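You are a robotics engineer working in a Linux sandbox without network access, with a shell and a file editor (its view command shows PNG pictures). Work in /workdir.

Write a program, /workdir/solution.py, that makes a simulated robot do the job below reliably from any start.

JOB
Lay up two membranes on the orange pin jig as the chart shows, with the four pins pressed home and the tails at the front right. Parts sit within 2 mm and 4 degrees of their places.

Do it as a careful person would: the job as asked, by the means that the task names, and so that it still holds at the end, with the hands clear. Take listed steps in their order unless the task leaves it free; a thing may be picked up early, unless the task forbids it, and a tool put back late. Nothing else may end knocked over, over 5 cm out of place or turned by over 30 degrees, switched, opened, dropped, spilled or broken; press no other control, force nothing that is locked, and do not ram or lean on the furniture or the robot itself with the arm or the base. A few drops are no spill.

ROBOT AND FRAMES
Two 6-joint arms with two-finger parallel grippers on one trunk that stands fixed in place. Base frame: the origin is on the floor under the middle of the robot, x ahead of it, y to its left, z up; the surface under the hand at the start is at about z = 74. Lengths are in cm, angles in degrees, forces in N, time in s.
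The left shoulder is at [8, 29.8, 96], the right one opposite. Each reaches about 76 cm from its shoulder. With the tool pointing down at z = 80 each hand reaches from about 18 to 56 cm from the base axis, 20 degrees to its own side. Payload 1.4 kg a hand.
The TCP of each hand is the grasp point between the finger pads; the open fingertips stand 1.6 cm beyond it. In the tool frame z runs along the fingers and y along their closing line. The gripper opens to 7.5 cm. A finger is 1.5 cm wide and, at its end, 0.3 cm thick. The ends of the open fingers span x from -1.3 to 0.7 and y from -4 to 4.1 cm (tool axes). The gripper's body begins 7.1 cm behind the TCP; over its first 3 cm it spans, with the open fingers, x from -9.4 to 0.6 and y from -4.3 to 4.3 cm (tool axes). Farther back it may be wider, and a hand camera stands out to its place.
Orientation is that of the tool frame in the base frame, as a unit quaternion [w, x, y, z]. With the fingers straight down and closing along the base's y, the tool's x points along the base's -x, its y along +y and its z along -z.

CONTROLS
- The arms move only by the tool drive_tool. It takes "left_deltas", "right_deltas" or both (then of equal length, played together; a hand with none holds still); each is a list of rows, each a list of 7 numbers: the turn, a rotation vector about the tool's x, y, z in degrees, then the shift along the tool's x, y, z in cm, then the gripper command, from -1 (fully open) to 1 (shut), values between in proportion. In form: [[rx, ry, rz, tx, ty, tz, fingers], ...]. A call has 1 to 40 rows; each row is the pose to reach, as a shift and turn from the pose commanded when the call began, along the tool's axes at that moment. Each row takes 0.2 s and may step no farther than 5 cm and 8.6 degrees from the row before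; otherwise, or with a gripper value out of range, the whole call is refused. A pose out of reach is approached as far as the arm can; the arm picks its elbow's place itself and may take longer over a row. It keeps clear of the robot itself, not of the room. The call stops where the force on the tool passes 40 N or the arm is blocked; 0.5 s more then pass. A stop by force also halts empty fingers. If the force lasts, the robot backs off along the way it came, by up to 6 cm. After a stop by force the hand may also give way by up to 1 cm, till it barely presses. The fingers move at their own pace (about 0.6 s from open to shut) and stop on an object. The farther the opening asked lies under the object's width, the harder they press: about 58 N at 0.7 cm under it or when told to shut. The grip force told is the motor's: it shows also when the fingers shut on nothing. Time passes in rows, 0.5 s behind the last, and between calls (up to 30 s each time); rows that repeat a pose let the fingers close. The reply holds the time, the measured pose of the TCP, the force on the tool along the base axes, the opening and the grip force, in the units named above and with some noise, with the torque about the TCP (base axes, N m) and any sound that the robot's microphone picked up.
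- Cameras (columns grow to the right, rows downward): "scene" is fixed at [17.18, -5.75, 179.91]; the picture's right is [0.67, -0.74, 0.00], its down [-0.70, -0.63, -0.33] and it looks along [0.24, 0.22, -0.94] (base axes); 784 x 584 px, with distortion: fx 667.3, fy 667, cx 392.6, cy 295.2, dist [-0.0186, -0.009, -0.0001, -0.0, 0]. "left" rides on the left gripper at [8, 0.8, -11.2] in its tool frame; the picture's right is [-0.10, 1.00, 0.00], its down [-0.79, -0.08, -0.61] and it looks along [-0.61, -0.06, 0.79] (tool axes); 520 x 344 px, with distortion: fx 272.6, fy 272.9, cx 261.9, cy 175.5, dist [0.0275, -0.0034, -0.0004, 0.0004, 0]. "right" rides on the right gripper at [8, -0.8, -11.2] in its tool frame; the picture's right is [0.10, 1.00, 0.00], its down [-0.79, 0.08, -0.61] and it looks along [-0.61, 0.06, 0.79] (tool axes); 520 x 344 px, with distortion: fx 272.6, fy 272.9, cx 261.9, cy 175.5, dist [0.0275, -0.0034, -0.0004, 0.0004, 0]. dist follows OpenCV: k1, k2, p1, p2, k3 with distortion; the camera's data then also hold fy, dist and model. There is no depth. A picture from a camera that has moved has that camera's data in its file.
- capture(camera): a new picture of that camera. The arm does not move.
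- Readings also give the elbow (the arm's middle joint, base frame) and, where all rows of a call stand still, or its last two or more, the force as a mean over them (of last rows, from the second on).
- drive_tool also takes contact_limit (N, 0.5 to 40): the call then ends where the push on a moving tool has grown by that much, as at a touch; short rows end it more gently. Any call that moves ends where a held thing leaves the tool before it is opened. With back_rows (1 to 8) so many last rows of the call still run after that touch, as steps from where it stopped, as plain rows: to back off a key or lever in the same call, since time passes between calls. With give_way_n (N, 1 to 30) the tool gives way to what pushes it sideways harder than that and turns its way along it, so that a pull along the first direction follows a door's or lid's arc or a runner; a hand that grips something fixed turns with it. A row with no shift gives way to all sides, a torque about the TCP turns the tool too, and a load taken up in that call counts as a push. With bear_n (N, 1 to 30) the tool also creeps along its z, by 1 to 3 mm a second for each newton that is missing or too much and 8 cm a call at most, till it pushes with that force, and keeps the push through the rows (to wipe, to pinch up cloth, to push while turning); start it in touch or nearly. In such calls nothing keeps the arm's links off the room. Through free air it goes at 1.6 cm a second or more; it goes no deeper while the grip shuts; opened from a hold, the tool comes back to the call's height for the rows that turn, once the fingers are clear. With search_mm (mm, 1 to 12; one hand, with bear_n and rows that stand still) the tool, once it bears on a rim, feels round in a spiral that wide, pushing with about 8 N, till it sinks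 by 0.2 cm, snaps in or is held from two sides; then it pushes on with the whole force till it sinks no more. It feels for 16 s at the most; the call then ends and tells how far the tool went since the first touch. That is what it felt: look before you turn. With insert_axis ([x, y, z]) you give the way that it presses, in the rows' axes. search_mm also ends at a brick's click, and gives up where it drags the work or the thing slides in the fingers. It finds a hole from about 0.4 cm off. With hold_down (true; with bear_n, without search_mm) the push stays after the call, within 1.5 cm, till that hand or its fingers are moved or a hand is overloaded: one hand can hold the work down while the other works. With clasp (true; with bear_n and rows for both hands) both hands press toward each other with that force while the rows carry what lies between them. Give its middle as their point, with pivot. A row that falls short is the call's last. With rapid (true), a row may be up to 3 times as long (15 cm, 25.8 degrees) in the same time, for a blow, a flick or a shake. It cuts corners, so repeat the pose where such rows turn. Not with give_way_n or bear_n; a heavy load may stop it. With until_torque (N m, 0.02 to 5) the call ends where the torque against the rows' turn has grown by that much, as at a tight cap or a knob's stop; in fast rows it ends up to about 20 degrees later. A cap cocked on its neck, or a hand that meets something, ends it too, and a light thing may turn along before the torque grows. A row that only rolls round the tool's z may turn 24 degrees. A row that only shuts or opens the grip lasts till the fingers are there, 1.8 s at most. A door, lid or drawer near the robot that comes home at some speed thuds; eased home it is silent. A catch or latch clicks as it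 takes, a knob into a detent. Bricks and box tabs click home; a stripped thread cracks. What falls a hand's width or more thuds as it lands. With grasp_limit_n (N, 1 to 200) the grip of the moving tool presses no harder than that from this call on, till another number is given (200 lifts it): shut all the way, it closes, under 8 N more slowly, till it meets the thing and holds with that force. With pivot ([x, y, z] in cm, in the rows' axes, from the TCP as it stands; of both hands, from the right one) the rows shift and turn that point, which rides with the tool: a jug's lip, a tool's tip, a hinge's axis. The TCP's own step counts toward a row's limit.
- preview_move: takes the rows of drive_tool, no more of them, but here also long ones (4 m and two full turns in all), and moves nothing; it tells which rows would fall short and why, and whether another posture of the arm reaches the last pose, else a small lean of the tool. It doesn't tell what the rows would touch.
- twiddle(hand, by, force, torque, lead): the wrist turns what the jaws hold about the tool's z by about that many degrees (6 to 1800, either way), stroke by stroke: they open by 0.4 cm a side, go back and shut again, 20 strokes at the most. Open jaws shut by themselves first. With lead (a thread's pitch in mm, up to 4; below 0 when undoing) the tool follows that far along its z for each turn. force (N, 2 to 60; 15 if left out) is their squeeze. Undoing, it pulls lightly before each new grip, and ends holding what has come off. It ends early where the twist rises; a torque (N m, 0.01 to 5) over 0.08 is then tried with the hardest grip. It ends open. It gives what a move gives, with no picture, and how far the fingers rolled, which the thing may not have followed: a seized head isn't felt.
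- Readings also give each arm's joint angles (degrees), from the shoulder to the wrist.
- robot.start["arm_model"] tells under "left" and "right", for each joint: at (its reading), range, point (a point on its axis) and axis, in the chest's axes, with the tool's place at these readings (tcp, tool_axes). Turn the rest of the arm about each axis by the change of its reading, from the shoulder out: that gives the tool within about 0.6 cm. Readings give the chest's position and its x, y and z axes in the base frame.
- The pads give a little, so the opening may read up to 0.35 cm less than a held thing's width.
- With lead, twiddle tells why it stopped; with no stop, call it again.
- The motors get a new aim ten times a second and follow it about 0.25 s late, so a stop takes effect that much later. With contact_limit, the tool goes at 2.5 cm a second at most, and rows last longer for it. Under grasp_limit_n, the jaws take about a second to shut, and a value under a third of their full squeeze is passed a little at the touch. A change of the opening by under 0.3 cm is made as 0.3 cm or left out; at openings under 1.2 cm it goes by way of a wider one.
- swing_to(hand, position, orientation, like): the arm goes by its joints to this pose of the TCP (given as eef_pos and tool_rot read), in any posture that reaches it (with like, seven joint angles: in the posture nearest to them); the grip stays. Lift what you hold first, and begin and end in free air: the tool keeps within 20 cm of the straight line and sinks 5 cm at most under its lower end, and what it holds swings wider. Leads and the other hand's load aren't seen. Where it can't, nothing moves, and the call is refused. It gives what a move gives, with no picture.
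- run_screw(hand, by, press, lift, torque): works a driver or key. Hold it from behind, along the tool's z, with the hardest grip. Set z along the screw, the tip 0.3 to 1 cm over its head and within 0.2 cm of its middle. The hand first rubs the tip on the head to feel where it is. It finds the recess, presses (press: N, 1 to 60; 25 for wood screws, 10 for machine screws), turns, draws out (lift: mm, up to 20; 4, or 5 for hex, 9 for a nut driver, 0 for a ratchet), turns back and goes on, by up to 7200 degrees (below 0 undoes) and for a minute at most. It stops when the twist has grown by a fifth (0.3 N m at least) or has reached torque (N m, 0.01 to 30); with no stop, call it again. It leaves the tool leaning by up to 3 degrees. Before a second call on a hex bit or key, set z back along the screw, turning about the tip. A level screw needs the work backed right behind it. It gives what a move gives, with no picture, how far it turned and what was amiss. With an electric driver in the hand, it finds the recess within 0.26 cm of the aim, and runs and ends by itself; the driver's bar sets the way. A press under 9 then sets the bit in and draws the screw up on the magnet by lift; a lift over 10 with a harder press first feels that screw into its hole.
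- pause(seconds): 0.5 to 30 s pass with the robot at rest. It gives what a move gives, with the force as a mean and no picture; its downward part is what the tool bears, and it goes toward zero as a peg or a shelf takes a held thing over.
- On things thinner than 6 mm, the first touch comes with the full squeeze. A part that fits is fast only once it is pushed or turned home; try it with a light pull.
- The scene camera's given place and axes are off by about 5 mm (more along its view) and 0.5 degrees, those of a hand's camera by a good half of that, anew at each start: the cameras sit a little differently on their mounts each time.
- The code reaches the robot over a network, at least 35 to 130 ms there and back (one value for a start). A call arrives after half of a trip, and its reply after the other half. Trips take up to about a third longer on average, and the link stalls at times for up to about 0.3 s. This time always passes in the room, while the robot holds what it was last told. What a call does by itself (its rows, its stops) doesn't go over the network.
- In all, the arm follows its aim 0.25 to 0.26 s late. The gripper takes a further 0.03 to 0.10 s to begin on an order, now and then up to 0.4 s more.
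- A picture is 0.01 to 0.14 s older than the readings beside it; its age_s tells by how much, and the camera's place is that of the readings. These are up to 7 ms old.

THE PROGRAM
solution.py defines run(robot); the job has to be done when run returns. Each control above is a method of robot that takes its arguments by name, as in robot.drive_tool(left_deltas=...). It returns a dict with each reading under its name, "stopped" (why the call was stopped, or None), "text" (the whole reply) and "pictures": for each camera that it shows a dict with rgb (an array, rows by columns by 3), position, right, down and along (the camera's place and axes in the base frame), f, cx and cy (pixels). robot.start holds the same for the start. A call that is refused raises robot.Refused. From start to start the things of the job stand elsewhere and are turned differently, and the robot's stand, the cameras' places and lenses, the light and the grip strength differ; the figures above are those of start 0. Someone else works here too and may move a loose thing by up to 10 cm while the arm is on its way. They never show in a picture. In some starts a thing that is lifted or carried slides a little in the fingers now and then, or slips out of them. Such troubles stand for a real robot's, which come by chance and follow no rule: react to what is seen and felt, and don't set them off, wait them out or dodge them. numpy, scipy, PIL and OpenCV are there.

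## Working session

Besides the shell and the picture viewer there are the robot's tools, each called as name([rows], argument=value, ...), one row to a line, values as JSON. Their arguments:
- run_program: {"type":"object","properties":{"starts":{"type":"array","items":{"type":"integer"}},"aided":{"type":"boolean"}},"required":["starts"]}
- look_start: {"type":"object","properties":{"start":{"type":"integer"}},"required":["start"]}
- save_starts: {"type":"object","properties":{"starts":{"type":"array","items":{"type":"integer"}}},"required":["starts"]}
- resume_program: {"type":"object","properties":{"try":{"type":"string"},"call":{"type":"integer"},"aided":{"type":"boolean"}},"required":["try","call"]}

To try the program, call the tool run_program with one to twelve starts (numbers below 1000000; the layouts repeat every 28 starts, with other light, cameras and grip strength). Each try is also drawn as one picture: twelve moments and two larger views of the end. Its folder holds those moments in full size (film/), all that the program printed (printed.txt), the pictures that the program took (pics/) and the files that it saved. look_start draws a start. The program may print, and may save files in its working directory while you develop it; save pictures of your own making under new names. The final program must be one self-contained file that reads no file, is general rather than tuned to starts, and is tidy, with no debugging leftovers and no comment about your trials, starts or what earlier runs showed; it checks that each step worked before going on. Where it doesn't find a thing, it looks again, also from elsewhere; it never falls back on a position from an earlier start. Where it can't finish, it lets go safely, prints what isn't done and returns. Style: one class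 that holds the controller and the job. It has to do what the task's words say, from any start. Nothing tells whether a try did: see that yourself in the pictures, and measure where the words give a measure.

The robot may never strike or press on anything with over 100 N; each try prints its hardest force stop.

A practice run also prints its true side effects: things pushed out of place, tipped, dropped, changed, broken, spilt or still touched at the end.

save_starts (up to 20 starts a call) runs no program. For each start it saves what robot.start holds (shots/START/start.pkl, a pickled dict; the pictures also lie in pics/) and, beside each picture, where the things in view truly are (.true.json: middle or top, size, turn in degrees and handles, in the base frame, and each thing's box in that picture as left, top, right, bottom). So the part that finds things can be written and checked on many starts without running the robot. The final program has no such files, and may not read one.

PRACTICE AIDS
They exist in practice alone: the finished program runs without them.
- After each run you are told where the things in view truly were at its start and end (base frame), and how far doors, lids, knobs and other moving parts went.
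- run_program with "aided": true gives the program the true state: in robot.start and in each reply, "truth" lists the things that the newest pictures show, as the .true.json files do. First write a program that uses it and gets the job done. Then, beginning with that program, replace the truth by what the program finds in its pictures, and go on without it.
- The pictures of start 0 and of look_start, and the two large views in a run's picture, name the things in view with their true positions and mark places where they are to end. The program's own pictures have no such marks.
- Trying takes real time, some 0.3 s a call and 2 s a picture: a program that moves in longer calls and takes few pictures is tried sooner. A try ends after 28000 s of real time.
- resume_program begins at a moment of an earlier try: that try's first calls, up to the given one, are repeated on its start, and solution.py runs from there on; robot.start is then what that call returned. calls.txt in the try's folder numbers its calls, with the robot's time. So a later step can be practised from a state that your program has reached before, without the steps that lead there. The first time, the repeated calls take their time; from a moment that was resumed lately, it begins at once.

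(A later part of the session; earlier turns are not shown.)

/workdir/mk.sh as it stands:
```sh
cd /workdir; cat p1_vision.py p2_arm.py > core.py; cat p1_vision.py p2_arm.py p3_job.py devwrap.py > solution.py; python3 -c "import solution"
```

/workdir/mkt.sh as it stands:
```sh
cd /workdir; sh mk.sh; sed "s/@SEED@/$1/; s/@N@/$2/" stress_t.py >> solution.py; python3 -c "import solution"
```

```bash
cd /workdir && sh mkt.sh 2 4 && cat devwrap.py && cat stress_s.py 2>/dev/null | head -50; ls
```

```text
# ---- development wrapper
import sys, pickle, time
np.set_printoptions(precision=2, suppress=True, linewidth=200)
class Logged:
    def __init__(s,robot): s.robot=robot; s.start=robot.start; s.Refused=robot.Refused; s.log=[('start',{},robot.start)]; s.notes=[]
    def __getattr__(s,name):
        f=getattr(s.robot,name)
        def call(**k):
            r=f(**k); s.log.append((name,k,r))
            x=[l[:170] for l in r['text'].split('\n') if not l.startswith(('left_','right_','chest','t:','left j','right j','taken','stops so far','head pan'))]
            if x: print('   #',len(s.log)-1,name,x)
            return r
        return call
def _note(self,*a):
    print(len(self.robot.log)-1,*a,flush=True)
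    self.robot.notes.append((len(self.robot.log)-1,a[0],[(h.error.copy(),h.load and (h.load.kind,h.load.frame.copy())) for h in self.hands],[(p.kind,p.frame.copy()) for p in getattr(self,'parts',[])],list(self.laid),[getattr(h,'mount',None) for h in self.hands]))
MembraneJob.note=_note
def run(robot):
    out=sys.stdout; sys.stdout=open('out.txt','w'); R=Logged(robot); t=time.process_time()
    try:
        MembraneJob(R).run(); R.capture(camera='scene')
    finally:
        print('cpu %.0f'%(time.process_time()-t)); sys.stdout.flush()
        for n,k,r in R.log:
            for p in r.get('pictures',{}).values(): p['rgb']=cv2.imencode('.png',np.ascontiguousarray(p['rgb']))[1]
        pickle.dump((R.log,R.notes),open('log2.pkl','wb'))
        out.write(''.join(l for l in open('out.txt') if l.startswith(('Not ','Done','The '))))
__pycache__
base.py
bench.py
chk.py
core.py
dev.py
devwrap.py
dig.py
e1.py
e60.py
e61.py
e62.py
e63.py
e64.py
ed.py
exp1.py
exp2.py
exp3.py
final.py
kin.py
laid.pkl
mk.sh
mkfinal.py
mkp.sh
mks.sh
mkt.sh
mock.py
mont.py
old
old2
old3
old4
old5
old6
old7
old8
p1_vision.py
p2_arm.py
p3_job.py
pics
rep.py
runs
shots
show.py
solution.py
stand.pkl
start0
stress.py
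stress_t.py
sum.py
t1.py
t10.py
t11.py
t12.py
t13.py
t14.py
t15.py
t16.py
t17.py
t18.py
t19.py
t2.py
t20.py
t21.py
t22.py
t23.py
t24.py
t25.pkl
t25.py
t26.py
t27.py
t28.py
t29.py
t3.py
t30.py
t31.py
t32.py
t33.pkl
t33.py
t34.py
t35.py
t36.py
t37.py
t38.py
t39.py
t4.py
t40.py
t41.py
t42.py
t43.py
t44.py
t5.py
t50.py
t51.py
t52.py
t53.py
t54.py
t55.py
t56.py
t57.py
t6.py
t7.py
t8.py
t9.py
vis0.py
vis1.py
```

run_program(starts=[6,3,0,13], aided=true)

```text
start 6: the program ran to its end; ended at 260 s after 121 calls; force stops 0; side effects: none; picture: runs/048_start6/film.png
truly, at the start (base frame, cm): pin jig middle [43.5, 14.0, 74.6], turned -90.0 degrees; clear keypad film middle [33.2, 44.3, 76.0], turned -89.0 degrees; green keypad film middle [42.2, 44.5, 76.0], turned -89.0 degrees; white spacer film middle [51.1, 46.5, 76.0], turned -89.0 degrees; white spacer film middle [34.5, -20.9, 76.0], turned -64.0 degrees; clear keypad film middle [43.4, -18.7, 76.0], turned -64.0 degrees; green keypad film middle [51.5, -14.8, 76.0], turned -64.0 degrees; register pin middle [28.5, 17.7, 75.7], turned -98.0 degrees; register pin middle [28.0, 14.3, 75.7], turned -98.0 degrees; register pin middle [27.6, 10.9, 75.7], turned -98.0 degrees; register pin middle [27.1, 7.5, 75.7], turned -98.0 degrees; pin block middle [27.8, 12.6, 74.6], turned -98.0 degrees; film rest middle [42.6, -17.0, 75.0], turned -64.0 degrees; film rest middle [42.2, 46.4, 75.0], turned -89.0 degrees; lay-up chart middle [70.8, 15.6, 87.3], turned -91.0 degrees
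truly, at the end (base frame, cm): pin jig middle [44.1, 14.3, 74.6], turned -90.0 degrees; clear keypad film middle [33.2, 44.3, 76.0], turned -89.0 degrees; green keypad film middle [47.9, 13.4, 75.2], turned -90.0 degrees; white spacer film middle [42.4, 46.0, 76.0], turned -89.0 degrees; white spacer film middle [37.8, -19.8, 76.1], turned -64.0 degrees; clear keypad film middle [43.4, -18.7, 76.0], turned -64.0 degrees; green keypad film middle [39.8, 13.4, 75.2], turned -90.0 degrees; register pin middle [28.5, 17.7, 75.7], turned -98.0 degrees; register pin middle [28.0, 14.3, 75.7], turned -98.0 degrees; register pin middle [27.6, 10.9, 75.7], turned -98.0 degrees; register pin middle [27.1, 7.5, 75.7], turned -98.0 degrees; film rest middle [42.2, 46.4, 75.0], turned -89.0 degrees; pin block middle [27.8, 12.6, 74.6], turned -98.0 degrees; film rest middle [42.6, -17.0, 75.0], turned -64.0 degrees; digital scale middle [59.8, -70.0, 96.9], turned -90.0 degrees; lay-up chart middle [70.8, 15.6, 87.3], turned -91.0 degrees
truly, parts that move: door lever turns from 0 (shut) to 40 (open) degrees: -0 at the start, -0 to -0 on the way, -0 at the end

start 3: the program ran to its end; ended at 183 s after 111 calls; force stops 0; side effects: none; picture: runs/048_start3/film.png
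truly, at the start (base frame, cm): pin jig middle [43.5, 9.0, 74.6], turned -90.0 degrees; clear keypad film middle [29.4, 36.8, 76.0], turned -89.0 degrees; green keypad film middle [38.4, 36.9, 76.0], turned -89.0 degrees; white spacer film middle [47.4, 39.0, 76.0], turned -89.0 degrees; white spacer film middle [36.1, -18.6, 76.0], turned -103.0 degrees; clear keypad film middle [44.4, -22.5, 76.0], turned -103.0 degrees; green keypad film middle [53.2, -24.6, 76.0], turned -103.0 degrees; register pin middle [29.2, 17.0, 75.7], turned -87.0 degrees; register pin middle [29.3, 13.6, 75.7], turned -87.0 degrees; register pin middle [29.5, 10.2, 75.7], turned -87.0 degrees; register pin middle [29.7, 6.8, 75.7], turned -87.0 degrees; pin block middle [29.4, 11.9, 74.6], turned -87.0 degrees; film rest middle [38.4, 38.8, 75.0], turned -89.0 degrees; film rest middle [44.9, -20.7, 75.0], turned -103.0 degrees; lay-up chart middle [71.7, 17.2, 87.3], turned -87.0 degrees; digital scale middle [59.8, -75.0, 96.9], turned -90.0 degrees
truly, at the end (base frame, cm): pin jig middle [43.9, 9.1, 74.6], turned -90.0 degrees; clear keypad film middle [29.4, 36.8, 76.0], turned -89.0 degrees; green keypad film middle [40.1, 8.9, 75.2], turned -89.0 degrees; white spacer film middle [39.8, 37.4, 76.0], turned -89.0 degrees; white spacer film middle [36.1, -18.6, 76.0], turned -103.0 degrees; clear keypad film middle [44.4, -22.5, 76.0], turned -103.0 degrees; green keypad film middle [39.0, 7.9, 75.3], turned -92.0 degrees; register pin middle [29.3, 13.6, 75.7], turned -87.0 degrees; register pin middle [29.5, 10.2, 75.7], turned -87.0 degrees; register pin middle [29.7, 6.8, 75.7], turned -87.0 degrees; pin block middle [29.4, 11.9, 74.6], turned -87.0 degrees; film rest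 middle [38.4, 38.8, 75.0], turned -89.0 degrees; film rest middle [44.9, -20.7, 75.0], turned -103.0 degrees; lay-up chart middle [71.7, 17.2, 87.3], turned -87.0 degrees; door lever middle [3.9, 77.2, 102.1], turned to -0.0 degrees (shut 0.0, open 40.0)
truly, parts that move: door lever turns from 0 (shut) to 40 (open) degrees: -0 at the start, -0 to -0 on the way, -0 at the end

start 0: the program ran to its end; ended at 103 s after 69 calls; force stops 0; side effects: none; picture: runs/048_start0/film.png
truly, at the start (base frame, cm): pin jig middle [48.5, 19.0, 74.6], turned -90.0 degrees; clear keypad film middle [38.9, 49.0, 76.0], turned -115.0 degrees; green keypad film middle [47.1, 45.2, 76.0], turned -115.0 degrees; white spacer film middle [56.0, 43.1, 76.0], turned -115.0 degrees; white spacer film middle [39.4, -14.5, 76.0], turned -80.0 degrees; clear keypad film middle [48.6, -14.8, 76.0], turned -80.0 degrees; green keypad film middle [57.5, -13.2, 76.0], turned -80.0 degrees; register pin middle [31.4, 26.9, 75.7], turned -90.0 degrees; register pin middle [31.4, 23.5, 75.7], turned -90.0 degrees; register pin middle [31.4, 20.1, 75.7], turned -90.0 degrees; register pin middle [31.4, 16.7, 75.7], turned -90.0 degrees; pin block middle [31.4, 21.8, 74.6], turned -90.0 degrees; film rest middle [47.9, 46.9, 75.0], turned -115.0 degrees; film rest middle [48.3, -12.9, 75.0], turned -80.0 degrees
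truly, at the end (base frame, cm): pin jig middle [48.5, 19.0, 74.6], turned -90.0 degrees; clear keypad film middle [38.9, 49.0, 76.0], turned -115.0 degrees; green keypad film middle [45.2, 19.0, 75.2], turned -90.0 degrees; white spacer film middle [48.1, 47.2, 76.0], turned -115.0 degrees; white spacer film middle [39.4, -14.5, 76.0], turned -80.0 degrees; clear keypad film middle [48.6, -14.8, 76.0], turned -80.0 degrees; green keypad film middle [57.5, -13.2, 76.0], turned -80.0 degrees; register pin middle [31.4, 26.9, 75.7], turned -90.0 degrees; register pin middle [31.4, 23.5, 75.7], turned -90.0 degrees; register pin middle [31.4, 20.1, 75.7], turned -90.0 degrees; register pin middle [31.4, 16.7, 75.7], turned -90.0 degrees; film rest middle [47.9, 46.9, 75.0], turned -115.0 degrees; pin block middle [31.4, 21.8, 74.6], turned -90.0 degrees; lay-up chart middle [73.8, 24.9, 87.3], turned -90.0 degrees; digital scale middle [64.8, -65.0, 96.9], turned -90.0 degrees

start 13: the program ran to its end; ended at 165 s after 91 calls; force stops 0; side effects: none; picture: runs/048_start13/film.png
truly, at the start (base frame, cm): pin jig middle [48.5, 4.0, 74.6], turned -90.0 degrees; clear keypad film middle [39.0, 32.7, 76.0], turned -75.0 degrees; green keypad film middle [47.7, 35.0, 76.0], turned -75.0 degrees; white spacer film middle [55.9, 39.2, 76.0], turned -75.0 degrees; white spacer film middle [35.2, -30.6, 76.0], turned -71.0 degrees; clear keypad film middle [44.4, -29.5, 76.0], turned -71.0 degrees; green keypad film middle [52.9, -26.6, 76.0], turned -71.0 degrees; register pin middle [32.8, 11.4, 75.7], turned -82.0 degrees; register pin middle [33.3, 8.1, 75.7], turned -82.0 degrees; register pin middle [33.8, 4.7, 75.7], turned -82.0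 degrees; register pin middle [34.2, 1.4, 75.7], turned -82.0 degrees; pin block middle [33.5, 6.4, 74.6], turned -82.0 degrees; film rest middle [43.7, -27.7, 75.0], turned -71.0 degrees; door lever middle [8.9, 72.2, 102.1], turned to -0.0 degrees (shut 0.0, open 40.0); film rest middle [47.2, 36.9, 75.0], turned -75.0 degrees
truly, at the end (base frame, cm): pin jig middle [48.5, 4.0, 74.6], turned -90.0 degrees; clear keypad film middle [39.0, 32.7, 76.0], turned -75.0 degrees; green keypad film middle [47.7, 35.0, 76.0], turned -75.0 degrees; white spacer film middle [55.9, 39.2, 76.0], turned -75.0 degrees; white spacer film middle [35.0, -30.3, 76.0], turned -71.0 degrees; clear keypad film middle [52.6, -26.8, 76.0], turned -71.0 degrees; green keypad film middle [44.6, 3.3, 75.2], turned -91.0 degrees; register pin middle [32.8, 11.4, 75.7], turned -82.0 degrees; register pin middle [33.3, 8.1, 75.7], turned -82.0 degrees; register pin middle [33.8, 4.7, 75.7], turned -82.0 degrees; film rest middle [43.7, -27.7, 75.0], turned -71.0 degrees; door lever middle [8.9, 72.2, 102.1], turned to -0.0 degrees (shut 0.0, open 40.0); film rest middle [47.2, 36.9, 75.0], turned -75.0 degrees; pin block middle [33.5, 6.4, 74.6], turned -82.0 degrees
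truly, parts that move: door lever turns from 0 (shut) to 40 (open) degrees: -0 at the start, -0 to -0 on the way, -0 at the end
```

```bash
cd /workdir && for s in 6 3 0 13; do echo == $s; grep -E "^[0-9]+ (dropped|state|lift|RESULT|ease|slide|slipped|empty|approached|measure failed)|#" runs/048_start$s/out.txt | cut -c1-200; done
```

```text
== 6
31 approached 3 -0.14 0.08 [ 0.02  0.27 -0.11] False [1.5, -0.3, 0.9]
51 approached 2 -0.02 0.17 [-0.24  0.01 -0.15] False [-2.7, -0.5, 1.3]
55 dropped white [3.18 1.15] -9.0 0.0
60 state white [ 0.41 -5.58  0.12] 1 4.0 (2.5, -0.16, 180, 20, 0, True)
60 RESULT 4.0
66 approached 2 0.03 0.06 [ 0.13  0.15 -0.08] False [-0.3, -0.6, 2.7]
74 measure failed left jig (np.float64(0.5192307692307693), np.int64(81))
89 approached 2 0.02 0.11 [-0.14 -0.15 -0.23] False [-0.3, 0.9, 1.8]
93 dropped white [-1.56  0.66] 9.0 -9.00000000000001
98 state white [-1.19  5.73 -0.61] 17 6.1 (0, 0.01, 180, 0, 0, True)
98 lift out white 2 3.0 (-8.3, 0.42, 180, 0, 0, True) 2
104 approached 2 0.05 0.10 [ 0.06  0.25 -0.46] False [0.5, 0.0, 2.3]
120 state white [-0.15  0.51  0.32] 2 0.0 (0, 0.85, 180, 0, 0, False)
120 RESULT 0.0
== 3
   # 7 drive_tool ['left hand out of reach, approached as far as the arm can: row 1 (row 1: joint 4 at its end (1 is at the shoulder); short by 0.7 cm and 2.0 degrees)']
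   # 8 drive_tool ['left hand out of reach, approached as far as the arm can: row 1 (row 1: joint 4 at its end (1 is at the shoulder); short by 0.7 cm and 2.0 degrees)']
28 approached 4 -0.01 0.12 [-0.05  0.13 -0.06] False [-3.1, 0.2, 2.2]
48 approached 3 -0.17 0.06 [0.06 0.11 0.03] False [2.9, 0.9, -1.3]
52 dropped white [-2.32  0.24] 9.0 -9.000000000000004
56 state white [-2.36  5.56 -0.58] 21 4.9 (0, 0.25, 0, 0, 0, True)
56 lift out white 2 2.0 (-8.3, 0.7, 180, 0, 0, False) 2
64 approached 3 0.60 0.60 [ 0.16 -0.19  0.1 ] True [-9.7, 4.1, 30.5]
64 state white [-1.73  4.28 -1.49] 19 inf 
64 lift out white 2 2.0 (-8.3, 0.7, 180, 0, 0, False) 2
74 approached 3 0.59 0.44 [ 0.72 -0.22  0.23] True [-5.4, 5.2, 23.6]
89 state white [-0.54  1.22  0.56] 6 1.0 (0, 0.53, 0, 0, 0, True)
89 RESULT 1.0
97 approached 2 -0.11 0.08 [-0.05 -0.1  -0.01] False [4.0, 0.4, 0.7]
== 0
19 approached 4 -0.13 0.11 [-0.19  0.25  0.07] False [0.5, -0.8, -0.7]
37 approached 2 0.06 0.07 [ 0.04 -0.27  0.13] False [-11.1, -2.1, 1.4]
41 dropped white [-3.03  1.12] 9.0 -9.000000000000002
46 state white [ 0.07  5.68 -0.55] 21 7.3 (2.5, 0.33, 180, 0, -5, True)
46 lift out white 2 2.1 (8.3, 0.7, 180, 28, -7, False) 2
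53 approached 2 0.20 0.13 [-0.34 -0.16  0.13] False [-5.2, -0.7, 6.2]
68 state white [-0.51  0.12 -0.37] 3 0.8 (2.5, 0.85, 180, 0, 0, False)
68 RESULT 0.8
== 13
21 approached 2 -0.08 0.08 [-0.08  0.17 -0.11] False [-7.0, 0.0, 1.4]
40 approached 2 -0.02 0.17 [-0.59  0.27 -0.21] False [-2.5, 0.2, 2.9]
44 dropped white [2.14 0.71] -9.000000000000004 -7.105427357601002e-15
49 state white [ 0.08 -5.12 -0.63] 17 inf 
49 lift out white 3 inf  2
49 lift out clear 2 0.0 (0, 0.85, 0, 0, 0, False) 1
55 approached 2 -0.03 0.16 [0.48 0.05 0.24] False [-3.5, 0.5, 2.1]
69 state white [ 0.13 -5.36 -0.72] 17 inf 
69 lift out white 2 2.7 (8.3, 0.7, 0, 0, 7, False) 2
75 approached 2 -0.01 0.12 [-0.38  0.02  0.07] False [0.5, 0.2, 2.8]
90 state white [-0.37 -9.06  0.01] 0 3.0 (0, 0.85, 180, 10, 0, False)
90 RESULT 3.0
```

```bash
cd /workdir && cat mks.sh stress.py; cp -r p1_vision.py p2_arm.py p3_job.py old8/
```

```text
# sh mks.sh KINDS SEED LO HI
cd /workdir; sh mk.sh; sed "s/@KINDS@/$1/; s/@SEED@/$2/; s/@LO@/$3/; s/@HI@/$4/" stress.py >> solution.py; python3 -c "import solution"

# ---- practice only: let things fall at a random point of their first carry
DROP=@KINDS@
_drive=MembraneJob.drive
def _stress(self,hand,goal=None,width=None,step=3.5,wait=0,**o):
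    if not hasattr(self,'rng'):
        self.rng=np.random.default_rng(int(abs(self.robot.start['left_eef_pos'][0]*100+self.robot.start['right_eef_pos'][1]*1000))+@SEED@); self.done=set()
    ld=hand.load
    if ld and ld.kind in DROP and goal is not None and not o:
        key=(ld.kind,sum(self.laid),len(self.pins))
        if key not in self.done and not hasattr(ld,'left'): ld.left=int(self.rng.integers(@LO@,@HI@)); self.done.add(key)
        if hasattr(ld,'left'):
            path=poses_between(hand.arm,self.tool(hand),goal,step)
            if len(path)>=ld.left:
                _drive(self,hand,path[ld.left-1],None,step)
                if hand.load:
                    hand.load=None; w=self.opening(hand); _drive(self,hand,None,min(OPEN,w+1.2),wait=2); hand.load=ld
                    self.note('dropped',ld.kind,(self.tool(hand)@ld.frame)[:3,3]); _drive(self,hand,None,0,wait=3)
                    if hand.load: del ld.left
                return
            ld.left-=len(path)
    _drive(self,hand,goal,width,step,wait,**o)
MembraneJob.drive=_stress
```

```bash
cd /workdir && sh mk.sh
```

```text
(no output)
```

run_program(starts=[1,4,5,7,8,9], aided=true)

```text
start 1: the program ran to its end; ended at 452 s after 297 calls; force stops 0; side effects: none; picture: runs/049_start1/film.png
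truly, at the start (base frame, cm): pin jig middle [53.5, -1.0, 74.6], turned -90.0 degrees; clear keypad film middle [38.1, 28.1, 76.0], turned -82.0 degrees; green keypad film middle [47.0, 29.4, 76.0], turned -82.0 degrees; white spacer film middle [55.7, 32.5, 76.0], turned -82.0 degrees; white spacer film middle [41.7, -27.5, 76.0], turned -99.0 degrees; clear keypad film middle [50.3, -30.9, 76.0], turned -99.0 degrees; green keypad film middle [59.1, -32.4, 76.0], turned -99.0 degrees; register pin middle [37.2, 6.4, 75.7], turned -95.0 degrees; register pin middle [37.0, 3.0, 75.7], turned -95.0 degrees; register pin middle [36.7, -0.4, 75.7], turned -95.0 degrees; register pin middle [36.4, -3.8, 75.7], turned -95.0 degrees; pin block middle [36.8, 1.3, 74.6], turned -95.0 degrees; film rest middle [50.6, -29.0, 75.0], turned -99.0 degrees; film rest middle [46.8, 31.3, 75.0], turned -82.0 degrees
truly, at the end (base frame, cm): pin jig middle [54.6, -0.7, 74.6], turned -89.0 degrees; clear keypad film middle [58.9, -1.3, 75.4], turned -89.0 degrees; green keypad film middle [58.8, -1.3, 75.2], turned -89.0 degrees; white spacer film middle [58.7, 0.5, 75.3], turned -89.0 degrees; white spacer film middle [50.3, 0.4, 75.3], turned -89.0 degrees; clear keypad film middle [50.4, -1.5, 75.4], turned -89.0 degrees; green keypad film middle [50.4, -1.5, 75.2], turned -89.0 degrees; register pin middle [59.9, 8.5, 75.7], turned -108.0 degrees; register pin middle [51.5, 8.3, 75.7], turned -107.0 degrees; register pin middle [51.9, -7.5, 75.7], turned -68.0 degrees; register pin middle [60.3, -7.3, 75.7], turned -67.0 degrees; film rest middle [44.3, 31.1, 75.0], turned -82.0 degrees; film rest middle [48.1, -29.0, 75.0], turned -100.0 degrees

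start 4: the program ran to its end; ended at 430 s after 273 calls; force stops 0; side effects: none; picture: runs/049_start4/film.png
truly, at the start (base frame, cm): pin jig middle [38.5, 19.0, 74.6], turned -90.0 degrees; clear keypad film middle [24.3, 49.3, 76.0], turned -107.0 degrees; green keypad film middle [32.9, 46.7, 76.0], turned -107.0 degrees; white spacer film middle [42.1, 45.9, 76.0], turned -107.0 degrees; white spacer film middle [33.4, -5.7, 76.0], turned -90.0 degrees; clear keypad film middle [42.4, -7.6, 76.0], turned -90.0 degrees; green keypad film middle [51.4, -7.5, 76.0], turned -90.0 degrees; register pin middle [23.8, 12.6, 75.7], turned -87.0 degrees; register pin middle [24.0, 9.2, 75.7], turned -87.0 degrees; register pin middle [24.2, 5.9, 75.7], turned -87.0 degrees; register pin middle [24.4, 2.5, 75.7], turned -87.0 degrees; pin block middle [24.1, 7.5, 74.6], turned -87.0 degrees; film rest middle [42.4, -5.7, 75.0], turned -90.0 degrees; film rest middle [33.5, 48.5, 75.0], turned -107.0 degrees; lay-up chart middle [66.3, 14.9, 87.3], turned -89.0 degrees
truly, at the end (base frame, cm): pin jig middle [38.5, 19.0, 74.6], turned -90.0 degrees; clear keypad film middle [42.8, 18.2, 75.4], turned -90.0 degrees; green keypad film middle [42.7, 18.3, 75.2], turned -90.0 degrees; white spacer film middle [34.3, 20.2, 75.3], turned -90.0 degrees; white spacer film middle [42.7, 20.2, 75.3], turned -90.0 degrees; clear keypad film middle [34.3, 18.2, 75.4], turned -90.0 degrees; green keypad film middle [34.3, 18.3, 75.2], turned -90.0 degrees; register pin middle [35.6, 12.3, 75.7], turned -43.0 degrees; register pin middle [44.0, 12.3, 75.7], turned -33.0 degrees; register pin middle [35.6, 28.1, 75.7], turned -7.0 degrees;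 film rest middle [33.5, 48.5, 75.0], turned -107.0 degrees; digital scale tare button middle [46.2, -70.5, 97.9], slid to -0.0 (shut 0.0, open 0.2); digital scale middle [54.8, -65.0, 96.9], turned -90.0 degrees; pin block middle [24.1, 7.5, 74.6], turned -87.0 degrees
truly, parts that move: digital scale tare button slides from 0 (shut) to 2 (open) mm: -0 at the start, -0 to -0 on the way, -0 at the end; top tool chest drawer slides from 0 (shut) to 375 (open) mm: 0 at the start, 0 to 0 on the way, 0 at the end

start 5: the program ran to its end; ended at 372 s after 270 calls; force stops 0; side effects: none; picture: runs/049_start5/film.png
truly, at the start (base frame, cm): pin jig middle [43.5, 9.0, 74.6], turned -90.0 degrees; clear keypad film middle [30.3, 38.9, 76.0], turned -104.0 degrees; green keypad film middle [39.0, 36.7, 76.0], turned -104.0 degrees; white spacer film middle [48.2, 36.4, 76.0], turned -104.0 degrees; white spacer film middle [41.0, -21.4, 76.0], turned -97.0 degrees; clear keypad film middle [49.7, -24.3, 76.0], turned -97.0 degrees; green keypad film middle [58.7, -25.4, 76.0], turned -97.0 degrees; register pin middle [28.6, 13.2, 75.7], turned -82.0 degrees; register pin middle [29.0, 9.8, 75.7], turned -82.0 degrees; register pin middle [29.5, 6.5, 75.7], turned -82.0 degrees; register pin middle [29.9, 3.1, 75.7], turned -82.0 degrees; pin block middle [29.3, 8.2, 74.6], turned -82.0 degrees; film rest middle [39.5, 38.6, 75.0], turned -104.0 degrees; film rest middle [50.0, -22.4, 75.0], turned -97.0 degrees; lay-up chart middle [70.0, 14.4, 87.3], turned -94.0 degrees
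truly, at the end (base frame, cm): pin jig middle [43.5, 9.0, 74.6], turned -90.0 degrees; clear keypad film middle [47.7, 8.2, 75.4], turned -90.0 degrees; green keypad film middle [47.7, 8.3, 75.2], turned -90.0 degrees; white spacer film middle [47.7, 10.2, 75.3], turned -90.0 degrees; white spacer film middle [39.3, 10.1, 75.3], turned -90.0 degrees; clear keypad film middle [39.3, 8.2, 75.4], turned -90.0 degrees; green keypad film middle [39.3, 8.2, 75.2], turned -90.0 degrees; register pin middle [40.6, 2.3, 75.7], turned -70.0 degrees; register pin middle [49.0, 18.0, 75.7], turned -58.0 degrees; register pin middle [49.0, 2.2, 75.7], turned -72.0 degrees; register pin middle [40.6, 18.1, 75.7], turned -64.0 degrees; film rest middle [39.5, 38.6, 75.0], turned -104.0 degrees; film rest middle [47.5, -23.2, 75.0], turned -96.0 degrees; pin block middle [29.3, 8.2, 74.6], turned -82.0 degrees

start 7: the program ran to its end; ended at 395 s after 316 calls; force stops 0; side effects: none; picture: runs/049_start7/film.png
truly, at the start (base frame, cm): pin jig middle [48.5, 9.0, 74.6], turned -90.0 degrees; clear keypad film middle [34.6, 42.4, 76.0], turned -118.0 degrees; green keypad film middle [42.5, 38.1, 76.0], turned -118.0 degrees; white spacer film middle [51.3, 35.5, 76.0], turned -118.0 degrees; white spacer film middle [36.9, -19.1, 76.0], turned -92.0 degrees; clear keypad film middle [45.8, -21.3, 76.0], turned -92.0 degrees; green keypad film middle [54.8, -21.7, 76.0], turned -92.0 degrees; register pin middle [33.3, 16.1, 75.7], turned -102.0 degrees; register pin middle [32.6, 12.8, 75.7], turned -102.0 degrees; register pin middle [31.9, 9.4, 75.7], turned -102.0 degrees; register pin middle [31.3, 6.1, 75.7], turned -102.0 degrees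; pin block middle [32.3, 11.1, 74.6], turned -102.0 degrees; film rest middle [45.9, -19.4, 75.0], turned -92.0 degrees; film rest middle [43.4, 39.8, 75.0], turned -118.0 degrees; lay-up chart middle [72.6, 11.0, 87.3], turned -82.0 degrees
truly, at the end (base frame, cm): pin jig middle [48.5, 9.0, 74.6], turned -90.0 degrees; clear keypad film middle [52.8, 8.3, 75.4], turned -90.0 degrees; green keypad film middle [52.8, 8.3, 75.2], turned -90.0 degrees; white spacer film middle [52.7, 10.2, 75.3], turned -90.0 degrees; white spacer film middle [44.4, 10.2, 75.3], turned -90.0 degrees; clear keypad film middle [44.3, 8.3, 75.4], turned -90.0 degrees; green keypad film middle [44.3, 8.3, 75.2], turned -90.0 degrees; register pin middle [54.0, 18.1, 75.7], turned -106.0 degrees; register pin middle [54.0, 2.3, 75.7], turned -103.0 degrees; register pin middle [45.6, 2.3, 75.7], turned -111.0 degrees; register pin middle [45.6, 18.1, 75.7], turned -106.0 degrees; film rest middle [43.4, 39.8, 75.0], turned -118.0 degrees; pin block middle [32.4, 11.3, 74.6], turned -102.0 degrees; film rest middle [45.9, -19.4, 75.0], turned -92.0 degrees

start 8: the program ran to its end; ended at 345 s after 260 calls; force stops 0; side effects: none; picture: runs/049_start8/film.png
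truly, at the start (base frame, cm): pin jig middle [43.5, -1.0, 74.6], turned -90.0 degrees; clear keypad film middle [34.3, 27.7, 76.0], turned -101.0 degrees; green keypad film middle [43.1, 26.1, 76.0], turned -101.0 degrees; white spacer film middle [52.3, 26.3, 76.0], turned -101.0 degrees; white spacer film middle [28.7, -26.7, 76.0], turned -93.0 degrees; clear keypad film middle [37.6, -29.0, 76.0], turned -93.0 degrees; green keypad film middle [46.6, -29.5, 76.0], turned -93.0 degrees; register pin middle [30.8, 8.0, 75.7], turned -91.0 degrees; register pin middle [30.7, 4.6, 75.7], turned -91.0 degrees; register pin middle [30.7, 1.2, 75.7], turned -91.0 degrees; register pin middle [30.7, -2.2, 75.7], turned -91.0 degrees; pin block middle [30.7, 2.9, 74.6], turned -91.0 degrees; film rest middle [37.7, -27.1, 75.0], turned -93.0 degrees; film rest middle [43.5, 27.9, 75.0], turned -101.0 degrees; lay-up chart middle [69.9, -0.6, 87.3], turned -88.0 degrees
truly, at the end (base frame, cm): pin jig middle [43.5, -1.0, 74.6], turned -90.0 degrees; clear keypad film middle [47.7, -1.7, 75.4], turned -90.0 degrees; green keypad film middle [47.7, -1.7, 75.2], turned -90.0 degrees; white spacer film middle [47.8, 0.2, 75.3], turned -90.0 degrees; white spacer film middle [39.3, 0.2, 75.3], turned -90.0 degrees; clear keypad film middle [39.3, -1.7, 75.4], turned -90.0 degrees; green keypad film middle [39.4, -1.7, 75.2], turned -90.0 degrees; register pin middle [40.6, 8.1, 75.7], turned -78.0 degrees; register pin middle [49.0, 8.1, 75.7], turned -116.0 degrees; register pin middle [40.6, -7.7, 75.7], turned -95.0 degrees; register pin middle [49.0, -7.7, 75.7], turned -68.0 degrees; film rest middle [37.7, -27.1, 75.0], turned -93.0 degrees; film rest middle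 [43.5, 27.9, 75.0], turned -101.0 degrees

start 9: the program ran to its end; ended at 430 s after 299 calls; force stops 0; side effects: none; picture: runs/049_start9/film.png
truly, at the start (base frame, cm): pin jig middle [51.5, 10.2, 74.6], turned -80.0 degrees; clear keypad film middle [38.5, 37.1, 76.0], turned -86.0 degrees; green keypad film middle [47.5, 37.7, 76.0], turned -86.0 degrees; white spacer film middle [56.4, 40.2, 76.0], turned -86.0 degrees; white spacer film middle [39.1, -19.0, 76.0], turned -87.0 degrees; clear keypad film middle [48.1, -20.4, 76.0], turned -87.0 degrees; green keypad film middle [57.1, -19.9, 76.0], turned -87.0 degrees; register pin middle [35.5, 5.4, 75.7], turned -92.0 degrees; register pin middle [35.4, 2.0, 75.7], turned -92.0 degrees; register pin middle [35.3, -1.4, 75.7], turned -92.0 degrees; register pin middle [35.2, -4.8, 75.7], turned -92.0 degrees; pin block middle [35.4, 0.3, 74.6], turned -92.0 degrees; film rest middle [48.0, -18.5, 75.0], turned -87.0 degrees; film rest middle [47.4, 39.6, 75.0], turned -86.0 degrees; lay-up chart middle [76.1, 13.5, 87.3], turned -89.0 degrees
truly, at the end (base frame, cm): pin jig middle [51.6, 10.1, 74.6], turned -79.0 degrees; clear keypad film middle [56.0, 10.2, 75.4], turned -79.0 degrees; green keypad film middle [55.9, 10.2, 75.2], turned -79.0 degrees; white spacer film middle [47.3, 10.5, 75.3], turned -79.0 degrees; white spacer film middle [55.6, 12.1, 75.3], turned -79.0 degrees; clear keypad film middle [47.7, 8.7, 75.4], turned -79.0 degrees; green keypad film middle [47.7, 8.7, 75.2], turned -79.0 degrees; register pin middle [55.4, 20.1, 75.7], turned -93.0 degrees; register pin middle [58.3, 4.6, 75.7], turned -118.0 degrees; register pin middle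 [47.1, 18.6, 75.7], turned -105.0 degrees; register pin middle [50.0, 3.0, 75.7], turned -117.0 degrees; film rest middle [47.4, 39.6, 75.0], turned -86.0 degrees; film rest middle [45.6, -19.1, 75.0], turned -87.0 degrees
```

```bash
cd /workdir && python3 chk.py 49 && grep -h " laid " runs/049_start*/out.txt | cut -c1-160
```

```text
049_start1 295 cpu 112 pecks 5 plans 6 110:ease-rest 207:ease-rest
049_start4 271 cpu 132 pecks 5 plans 6 
049_start5 268 cpu 72 pecks 4 plans 6 135:ease-rest
049_start7 314 cpu 84 pecks 13 plans 6 
049_start8 258 cpu 67 pecks 4 plans 6 
049_start9 297 cpu 136 pecks 6 plans 6 153:ease-rest
147 laid green fit 0.90 (178, array([ 0.09, -0.17, -0.12]), '1.71') -97 
177 laid green fit 0.94 (145, array([ 0.25, -0.27, -0.12]), '1.57') 117 
207 laid white fit 0.93 (205, array([ 0.21, -0.03,  0.23]), 'inf') -70 
243 laid white fit 0.86 (112, array([ 0.06, -0.05,  0.03]), 'inf') -58 
269 laid clear fit 0.78 (126, array([ 0.21, -0.16,  0.29]), '1.60') -56 
295 laid clear fit 0.81 (101, array([ 0.25, -0.02,  0.16]), '1.48') 62 
144 laid green fit 0.94 (206, array([ 0.06, -0.1 , -0.08]), '1.89') 1 
176 laid green fit 0.91 (185, array([ 0.09, -0.13, -0.09]), '1.68') 17 
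202 laid white fit 0.93 (205, array([ 0.1 , -0.03,  0.02]), 'inf') -50 
225 laid white fit 0.94 (217, array([ 0.03, -0.05, -0.  ]), 'inf') -31 
248 laid clear fit 0.69 (70, array([ 0.23, -0.35,  0.22]), '1.63') -19 
271 laid clear fit 0.83 (155, array([ 0.15, -0.13,  0.15]), '1.64') -22 
135 laid green fit 0.92 (188, array([ 0.04, -0.16, -0.09]), '1.80') -126 
172 laid green fit 0.92 (197, array([ 0.16, -0.15, -0.07]), '1.62') 10 
194 laid white fit 0.92 (203, array([ 0.1 , -0.07,  0.04]), 'inf') -38 
216 laid white fit 0.88 (171, array([ 0.15, -0.09,  0.07]), 'inf') -34 
242 laid clear fit 0.76 (114, array([ 0.19, -0.18,  0.13]), '1.65') -29 
268 laid clear fit 0.69 (70, array([ 0.23, -0.26,  0.03]), '1.55') -45 
181 laid green fit 0.92 (192, array([ 0.12, -0.16, -0.14]), '1.68') 13 
204 laid green fit 0.93 (200, array([ 0.12, -0.13, -0.12]), '1.63') -48 
236 laid white fit 0.93 (203, array([0.07, 0.02, 0.03]), 'inf') -66 
263 laid white fit 0.93 (212, array([ 0.13, -0.1 ,  0.06]), 'inf') -52 
290 laid clear fit 0.68 (69, array([ 0.14, -0.28,  0.14]), '1.63') -68 
314 laid clear fit 0.74 (96, array([ 0.18, -0.08,  0.19]), '1.61') -112 
133 laid green fit 0.93 (204, array([ 0.1 , -0.15, -0.13]), '1.72') 4 
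155 laid green fit 0.91 (185, array([ 0.11, -0.15, -0.06]), '1.55') -100 
183 laid white fit 0.94 (208, array([ 0.07, -0.07,  0.06]), 'inf') -48 
208 laid white fit 0.95 (216, array([ 0.08, -0.13,  0.03]), 'inf') -69 
234 laid clear fit 0.73 (96, array([ 0.18, -0.2 ,  0.18]), '1.54') -91 
258 laid clear fit 0.72 (85, array([ 0.19, -0.25,  0.1 ]), '1.46') -24 
153 laid green fit 0.93 (199, array([ 0.05, -0.08, -0.07]), '1.66') -114 
189 laid green fit 0.91 (179, array([ 0.21, -0.21, -0.18]), '1.70') -62 
211 laid white fit 0.95 (215, array([ 0.08, -0.02,  0.05]), 'inf') -54 
248 laid white fit 0.94 (215, array([ 0.08, -0.02, -0.  ]), 'inf') -64 
275 laid clear fit 0.70 (77, array([ 0.2 , -0.19,  0.18]), '1.59') 1 
297 laid clear fit 0.77 (114, array([ 0.25, -0.14,  0.31]), '1.59') -37 
```

```bash
cd /workdir && sh mks.sh LAYERS 5 3 19
```

```text
(no output)
```

run_program(starts=[27,10,6,19], aided=true)

```text
start 27: the program ran to its end; ended at 868 s after 484 calls; force stops 0; side effects: none; picture: runs/050_start27/film.png
truly, at the start (base frame, cm): pin jig middle [48.5, 14.0, 74.6], turned -90.0 degrees; clear keypad film middle [38.8, 47.9, 76.0], turned -126.0 degrees; green keypad film middle [46.1, 42.5, 76.0], turned -126.0 degrees; white spacer film middle [54.4, 38.7, 76.0], turned -126.0 degrees; white spacer film middle [41.2, -18.4, 76.0], turned -81.0 degrees; clear keypad film middle [50.4, -18.9, 76.0], turned -81.0 degrees; green keypad film middle [59.3, -17.5, 76.0], turned -81.0 degrees; register pin middle [34.8, 12.1, 75.7], turned -107.0 degrees; register pin middle [33.8, 8.8, 75.7], turned -107.0 degrees; register pin middle [32.8, 5.6, 75.7], turned -107.0 degrees; register pin middle [31.8, 2.3, 75.7],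 turned -107.0 degrees; pin block middle [33.3, 7.2, 74.6], turned -107.0 degrees; film rest middle [47.2, 44.1, 75.0], turned -126.0 degrees; film rest middle [50.1, -17.0, 75.0], turned -81.0 degrees; lay-up chart middle [74.2, 17.2, 87.3], turned -89.0 degrees
truly, at the end (base frame, cm): pin jig middle [48.7, 14.3, 74.6], turned -89.0 degrees; clear keypad film middle [53.0, 13.6, 75.4], turned -89.0 degrees; green keypad film middle [52.9, 13.6, 75.2], turned -89.0 degrees; white spacer film middle [53.0, 15.5, 75.3], turned -89.0 degrees; white spacer film middle [44.5, 15.5, 75.3], turned -89.0 degrees; clear keypad film middle [43.1, 13.1, 76.2], turned -89.0 degrees; green keypad film middle [44.5, 13.6, 75.2], turned -89.0 degrees; register pin middle [54.1, 23.5, 75.7], turned -90.0 degrees; register pin middle [54.4, 7.7, 75.7], turned -106.0 degrees; register pin middle [45.7, 23.4, 75.7], turned -87.0 degrees; register pin middle [46.0, 7.5, 75.7], turned -118.0 degrees; film rest middle [47.2, 44.1, 75.0], turned -126.0 degrees; door lever middle [8.9, 82.2, 102.1], turned to -0.0 degrees (shut 0.0, open 40.0); film rest middle [47.6, -17.7, 75.0], turned -81.0 degrees
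truly, parts that move: door lever turns from 0 (shut) to 40 (open) degrees: -0 at the start, -0 to -0 on the way, -0 at the end

start 10: the program ran to its end; ended at 491 s after 287 calls; force stops 0; side effects: none; picture: runs/050_start10/film.png
truly, at the start (base frame, cm): pin jig middle [43.5, 14.0, 74.6], turned -90.0 degrees; clear keypad film middle [29.0, 45.5, 76.0], turned -103.0 degrees; green keypad film middle [37.8, 43.4, 76.0], turned -103.0 degrees; white spacer film middle [47.0, 43.2, 76.0], turned -103.0 degrees; white spacer film middle [37.0, -12.4, 76.0], turned -124.0 degrees; clear keypad film middle [43.4, -19.0, 76.0], turned -124.0 degrees; green keypad film middle [50.8, -24.1, 76.0], turned -124.0 degrees; register pin middle [30.0, 21.5, 75.7], turned -96.0 degrees; register pin middle [29.6, 18.1, 75.7], turned -96.0 degrees; register pin middle [29.2, 14.7, 75.7], turned -96.0 degrees; register pin middle [28.9, 11.4, 75.7], turned -96.0 degrees; pin block middle [29.4, 16.4, 74.6], turned -96.0 degrees; film rest middle [44.5, -17.5, 75.0], turned -124.0 degrees; film rest middle [38.2, 45.2, 75.0], turned -103.0 degrees; lay-up chart middle [68.7, 18.9, 87.3], turned -95.0 degrees
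truly, at the end (base frame, cm): pin jig middle [43.5, 14.0, 74.6], turned -90.0 degrees; clear keypad film middle [46.3, 12.9, 76.2], turned -90.0 degrees; green keypad film middle [47.7, 13.2, 75.2], turned -90.0 degrees; white spacer film middle [47.7, 15.1, 75.3], turned -90.0 degrees; white spacer film middle [39.3, 15.1, 75.3], turned -90.0 degrees; clear keypad film middle [43.4, -19.0, 76.0], turned -124.0 degrees; green keypad film middle [39.3, 13.3, 75.2], turned -90.0 degrees; register pin middle [49.0, 23.1, 75.7], turned -69.0 degrees; register pin middle [40.6, 23.1, 75.7], turned -62.0 degrees; register pin middle [40.6, 7.3, 75.7], turned -80.0 degrees; register pin middle [49.0, 7.3, 75.7], turned -83.0 degrees; film rest middle [38.2, 45.2, 75.0], turned -103.0 degrees; pin block middle [29.4, 16.4, 74.6], turned -96.0 degrees; film rest middle [44.4, -17.4, 75.0], turned -124.0 degrees; digital scale middle [59.8, -70.0, 96.9], turned -90.0 degrees
Not finished: could not find: clear

start 6: the program ran to its end; ended at 734 s after 371 calls; force stops 0; side effects: none; picture: runs/050_start6/film.png
truly, at the start (base frame, cm): pin jig middle [43.5, 14.0, 74.6], turned -90.0 degrees; clear keypad film middle [33.2, 44.3, 76.0], turned -89.0 degrees; green keypad film middle [42.2, 44.5, 76.0], turned -89.0 degrees; white spacer film middle [51.1, 46.5, 76.0], turned -89.0 degrees; white spacer film middle [34.5, -20.9, 76.0], turned -64.0 degrees; clear keypad film middle [43.4, -18.7, 76.0], turned -64.0 degrees; green keypad film middle [51.5, -14.8, 76.0], turned -64.0 degrees; register pin middle [28.5, 17.7, 75.7], turned -98.0 degrees; register pin middle [28.0, 14.3, 75.7], turned -98.0 degrees; register pin middle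 [27.6, 10.9, 75.7], turned -98.0 degrees; register pin middle [27.1, 7.5, 75.7], turned -98.0 degrees; pin block middle [27.8, 12.6, 74.6], turned -98.0 degrees; film rest middle [42.6, -17.0, 75.0], turned -64.0 degrees; film rest middle [42.2, 46.4, 75.0], turned -89.0 degrees; lay-up chart middle [70.8, 15.6, 87.3], turned -91.0 degrees
truly, at the end (base frame, cm): pin jig middle [41.9, 13.9, 74.6], turned -85.0 degrees; clear keypad film middle [46.2, 13.5, 75.4], turned -85.0 degrees; green keypad film middle [46.2, 13.6, 75.2], turned -85.0 degrees; white spacer film middle [46.0, 15.4, 75.3], turned -85.0 degrees; white spacer film middle [37.6, 14.8, 75.3], turned -85.0 degrees; clear keypad film middle [37.8, 12.9, 75.4], turned -85.0 degrees; green keypad film middle [37.8, 12.9, 75.2], turned -85.0 degrees; register pin middle [46.6, 23.4, 75.7], turned -57.0 degrees; register pin middle [47.9, 7.7, 75.7], turned -69.0 degrees; register pin middle [38.3, 22.7, 75.7], turned -47.0 degrees; register pin middle [39.6, 7.0, 75.7], turned -63.0 degrees; film rest middle [42.2, 46.4, 75.0], turned -89.0 degrees; pin block middle [27.7, 12.6, 74.6], turned -98.0 degrees; film rest middle [42.6, -17.0, 75.0], turned -64.0 degrees; digital scale middle [59.8, -70.0, 96.9], turned -90.0 degrees
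truly, parts that move: door lever turns from 0 (shut) to 40 (open) degrees: -0 at the start, -0 to -0 on the way, -0 at the end

start 19: the program ran to its end; ended at 585 s after 328 calls; force stops 0; side effects: none; picture: runs/050_start19/film.png
truly, at the start (base frame, cm): pin jig middle [48.5, 9.0, 74.6], turned -90.0 degrees; clear keypad film middle [41.1, 38.2, 76.0], turned -80.0 degrees; green keypad film middle [49.9, 39.8, 76.0], turned -80.0 degrees; white spacer film middle [58.5, 43.3, 76.0], turned -80.0 degrees; white spacer film middle [41.1, -21.7, 76.0], turned -91.0 degrees; clear keypad film middle [50.1, -23.7, 76.0], turned -91.0 degrees; green keypad film middle [59.1, -23.8, 76.0], turned -91.0 degrees; register pin middle [32.5, 18.6, 75.7], turned -84.0 degrees; register pin middle [32.9, 15.3, 75.7], turned -84.0 degrees; register pin middle [33.3, 11.9, 75.7], turned -84.0 degrees; register pin middle [33.6, 8.5, 75.7], turned -84.0 degrees; pin block middle [33.1, 13.6, 74.6], turned -84.0 degrees; film rest middle [49.6, 41.7, 75.0], turned -80.0 degrees; film rest middle [50.1, -21.8, 75.0], turned -91.0 degrees; lay-up chart middle [75.9, 9.2, 87.3], turned -92.0 degrees
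truly, at the end (base frame, cm): pin jig middle [48.5, 9.0, 74.6], turned -90.0 degrees; clear keypad film middle [51.4, 11.5, 76.2], turned -89.0 degrees; green keypad film middle [52.7, 8.3, 75.2], turned -90.0 degrees; white spacer film middle [44.3, 10.2, 75.3], turned -90.0 degrees; white spacer film middle [52.8, 10.2, 75.3], turned -90.0 degrees; clear keypad film middle [46.7, -24.2, 76.0], turned -91.0 degrees; green keypad film middle [44.4, 8.3, 75.2], turned -90.0 degrees; register pin middle [54.0, 18.1, 75.7], turned -108.0 degrees; register pin middle [54.0, 2.3, 75.7], turned -117.0 degrees; register pin middle [45.6, 18.1, 75.7], turned -97.0 degrees; register pin middle [45.6, 2.3, 75.7], turned -127.0 degrees; film rest middle [49.6, 41.7, 75.0], turned -80.0 degrees; pin block middle [33.0, 13.8, 74.6], turned -84.0 degrees; film rest middle [47.7, -22.2, 75.0], turned -91.0 degrees
Not finished: could not find: clear
```

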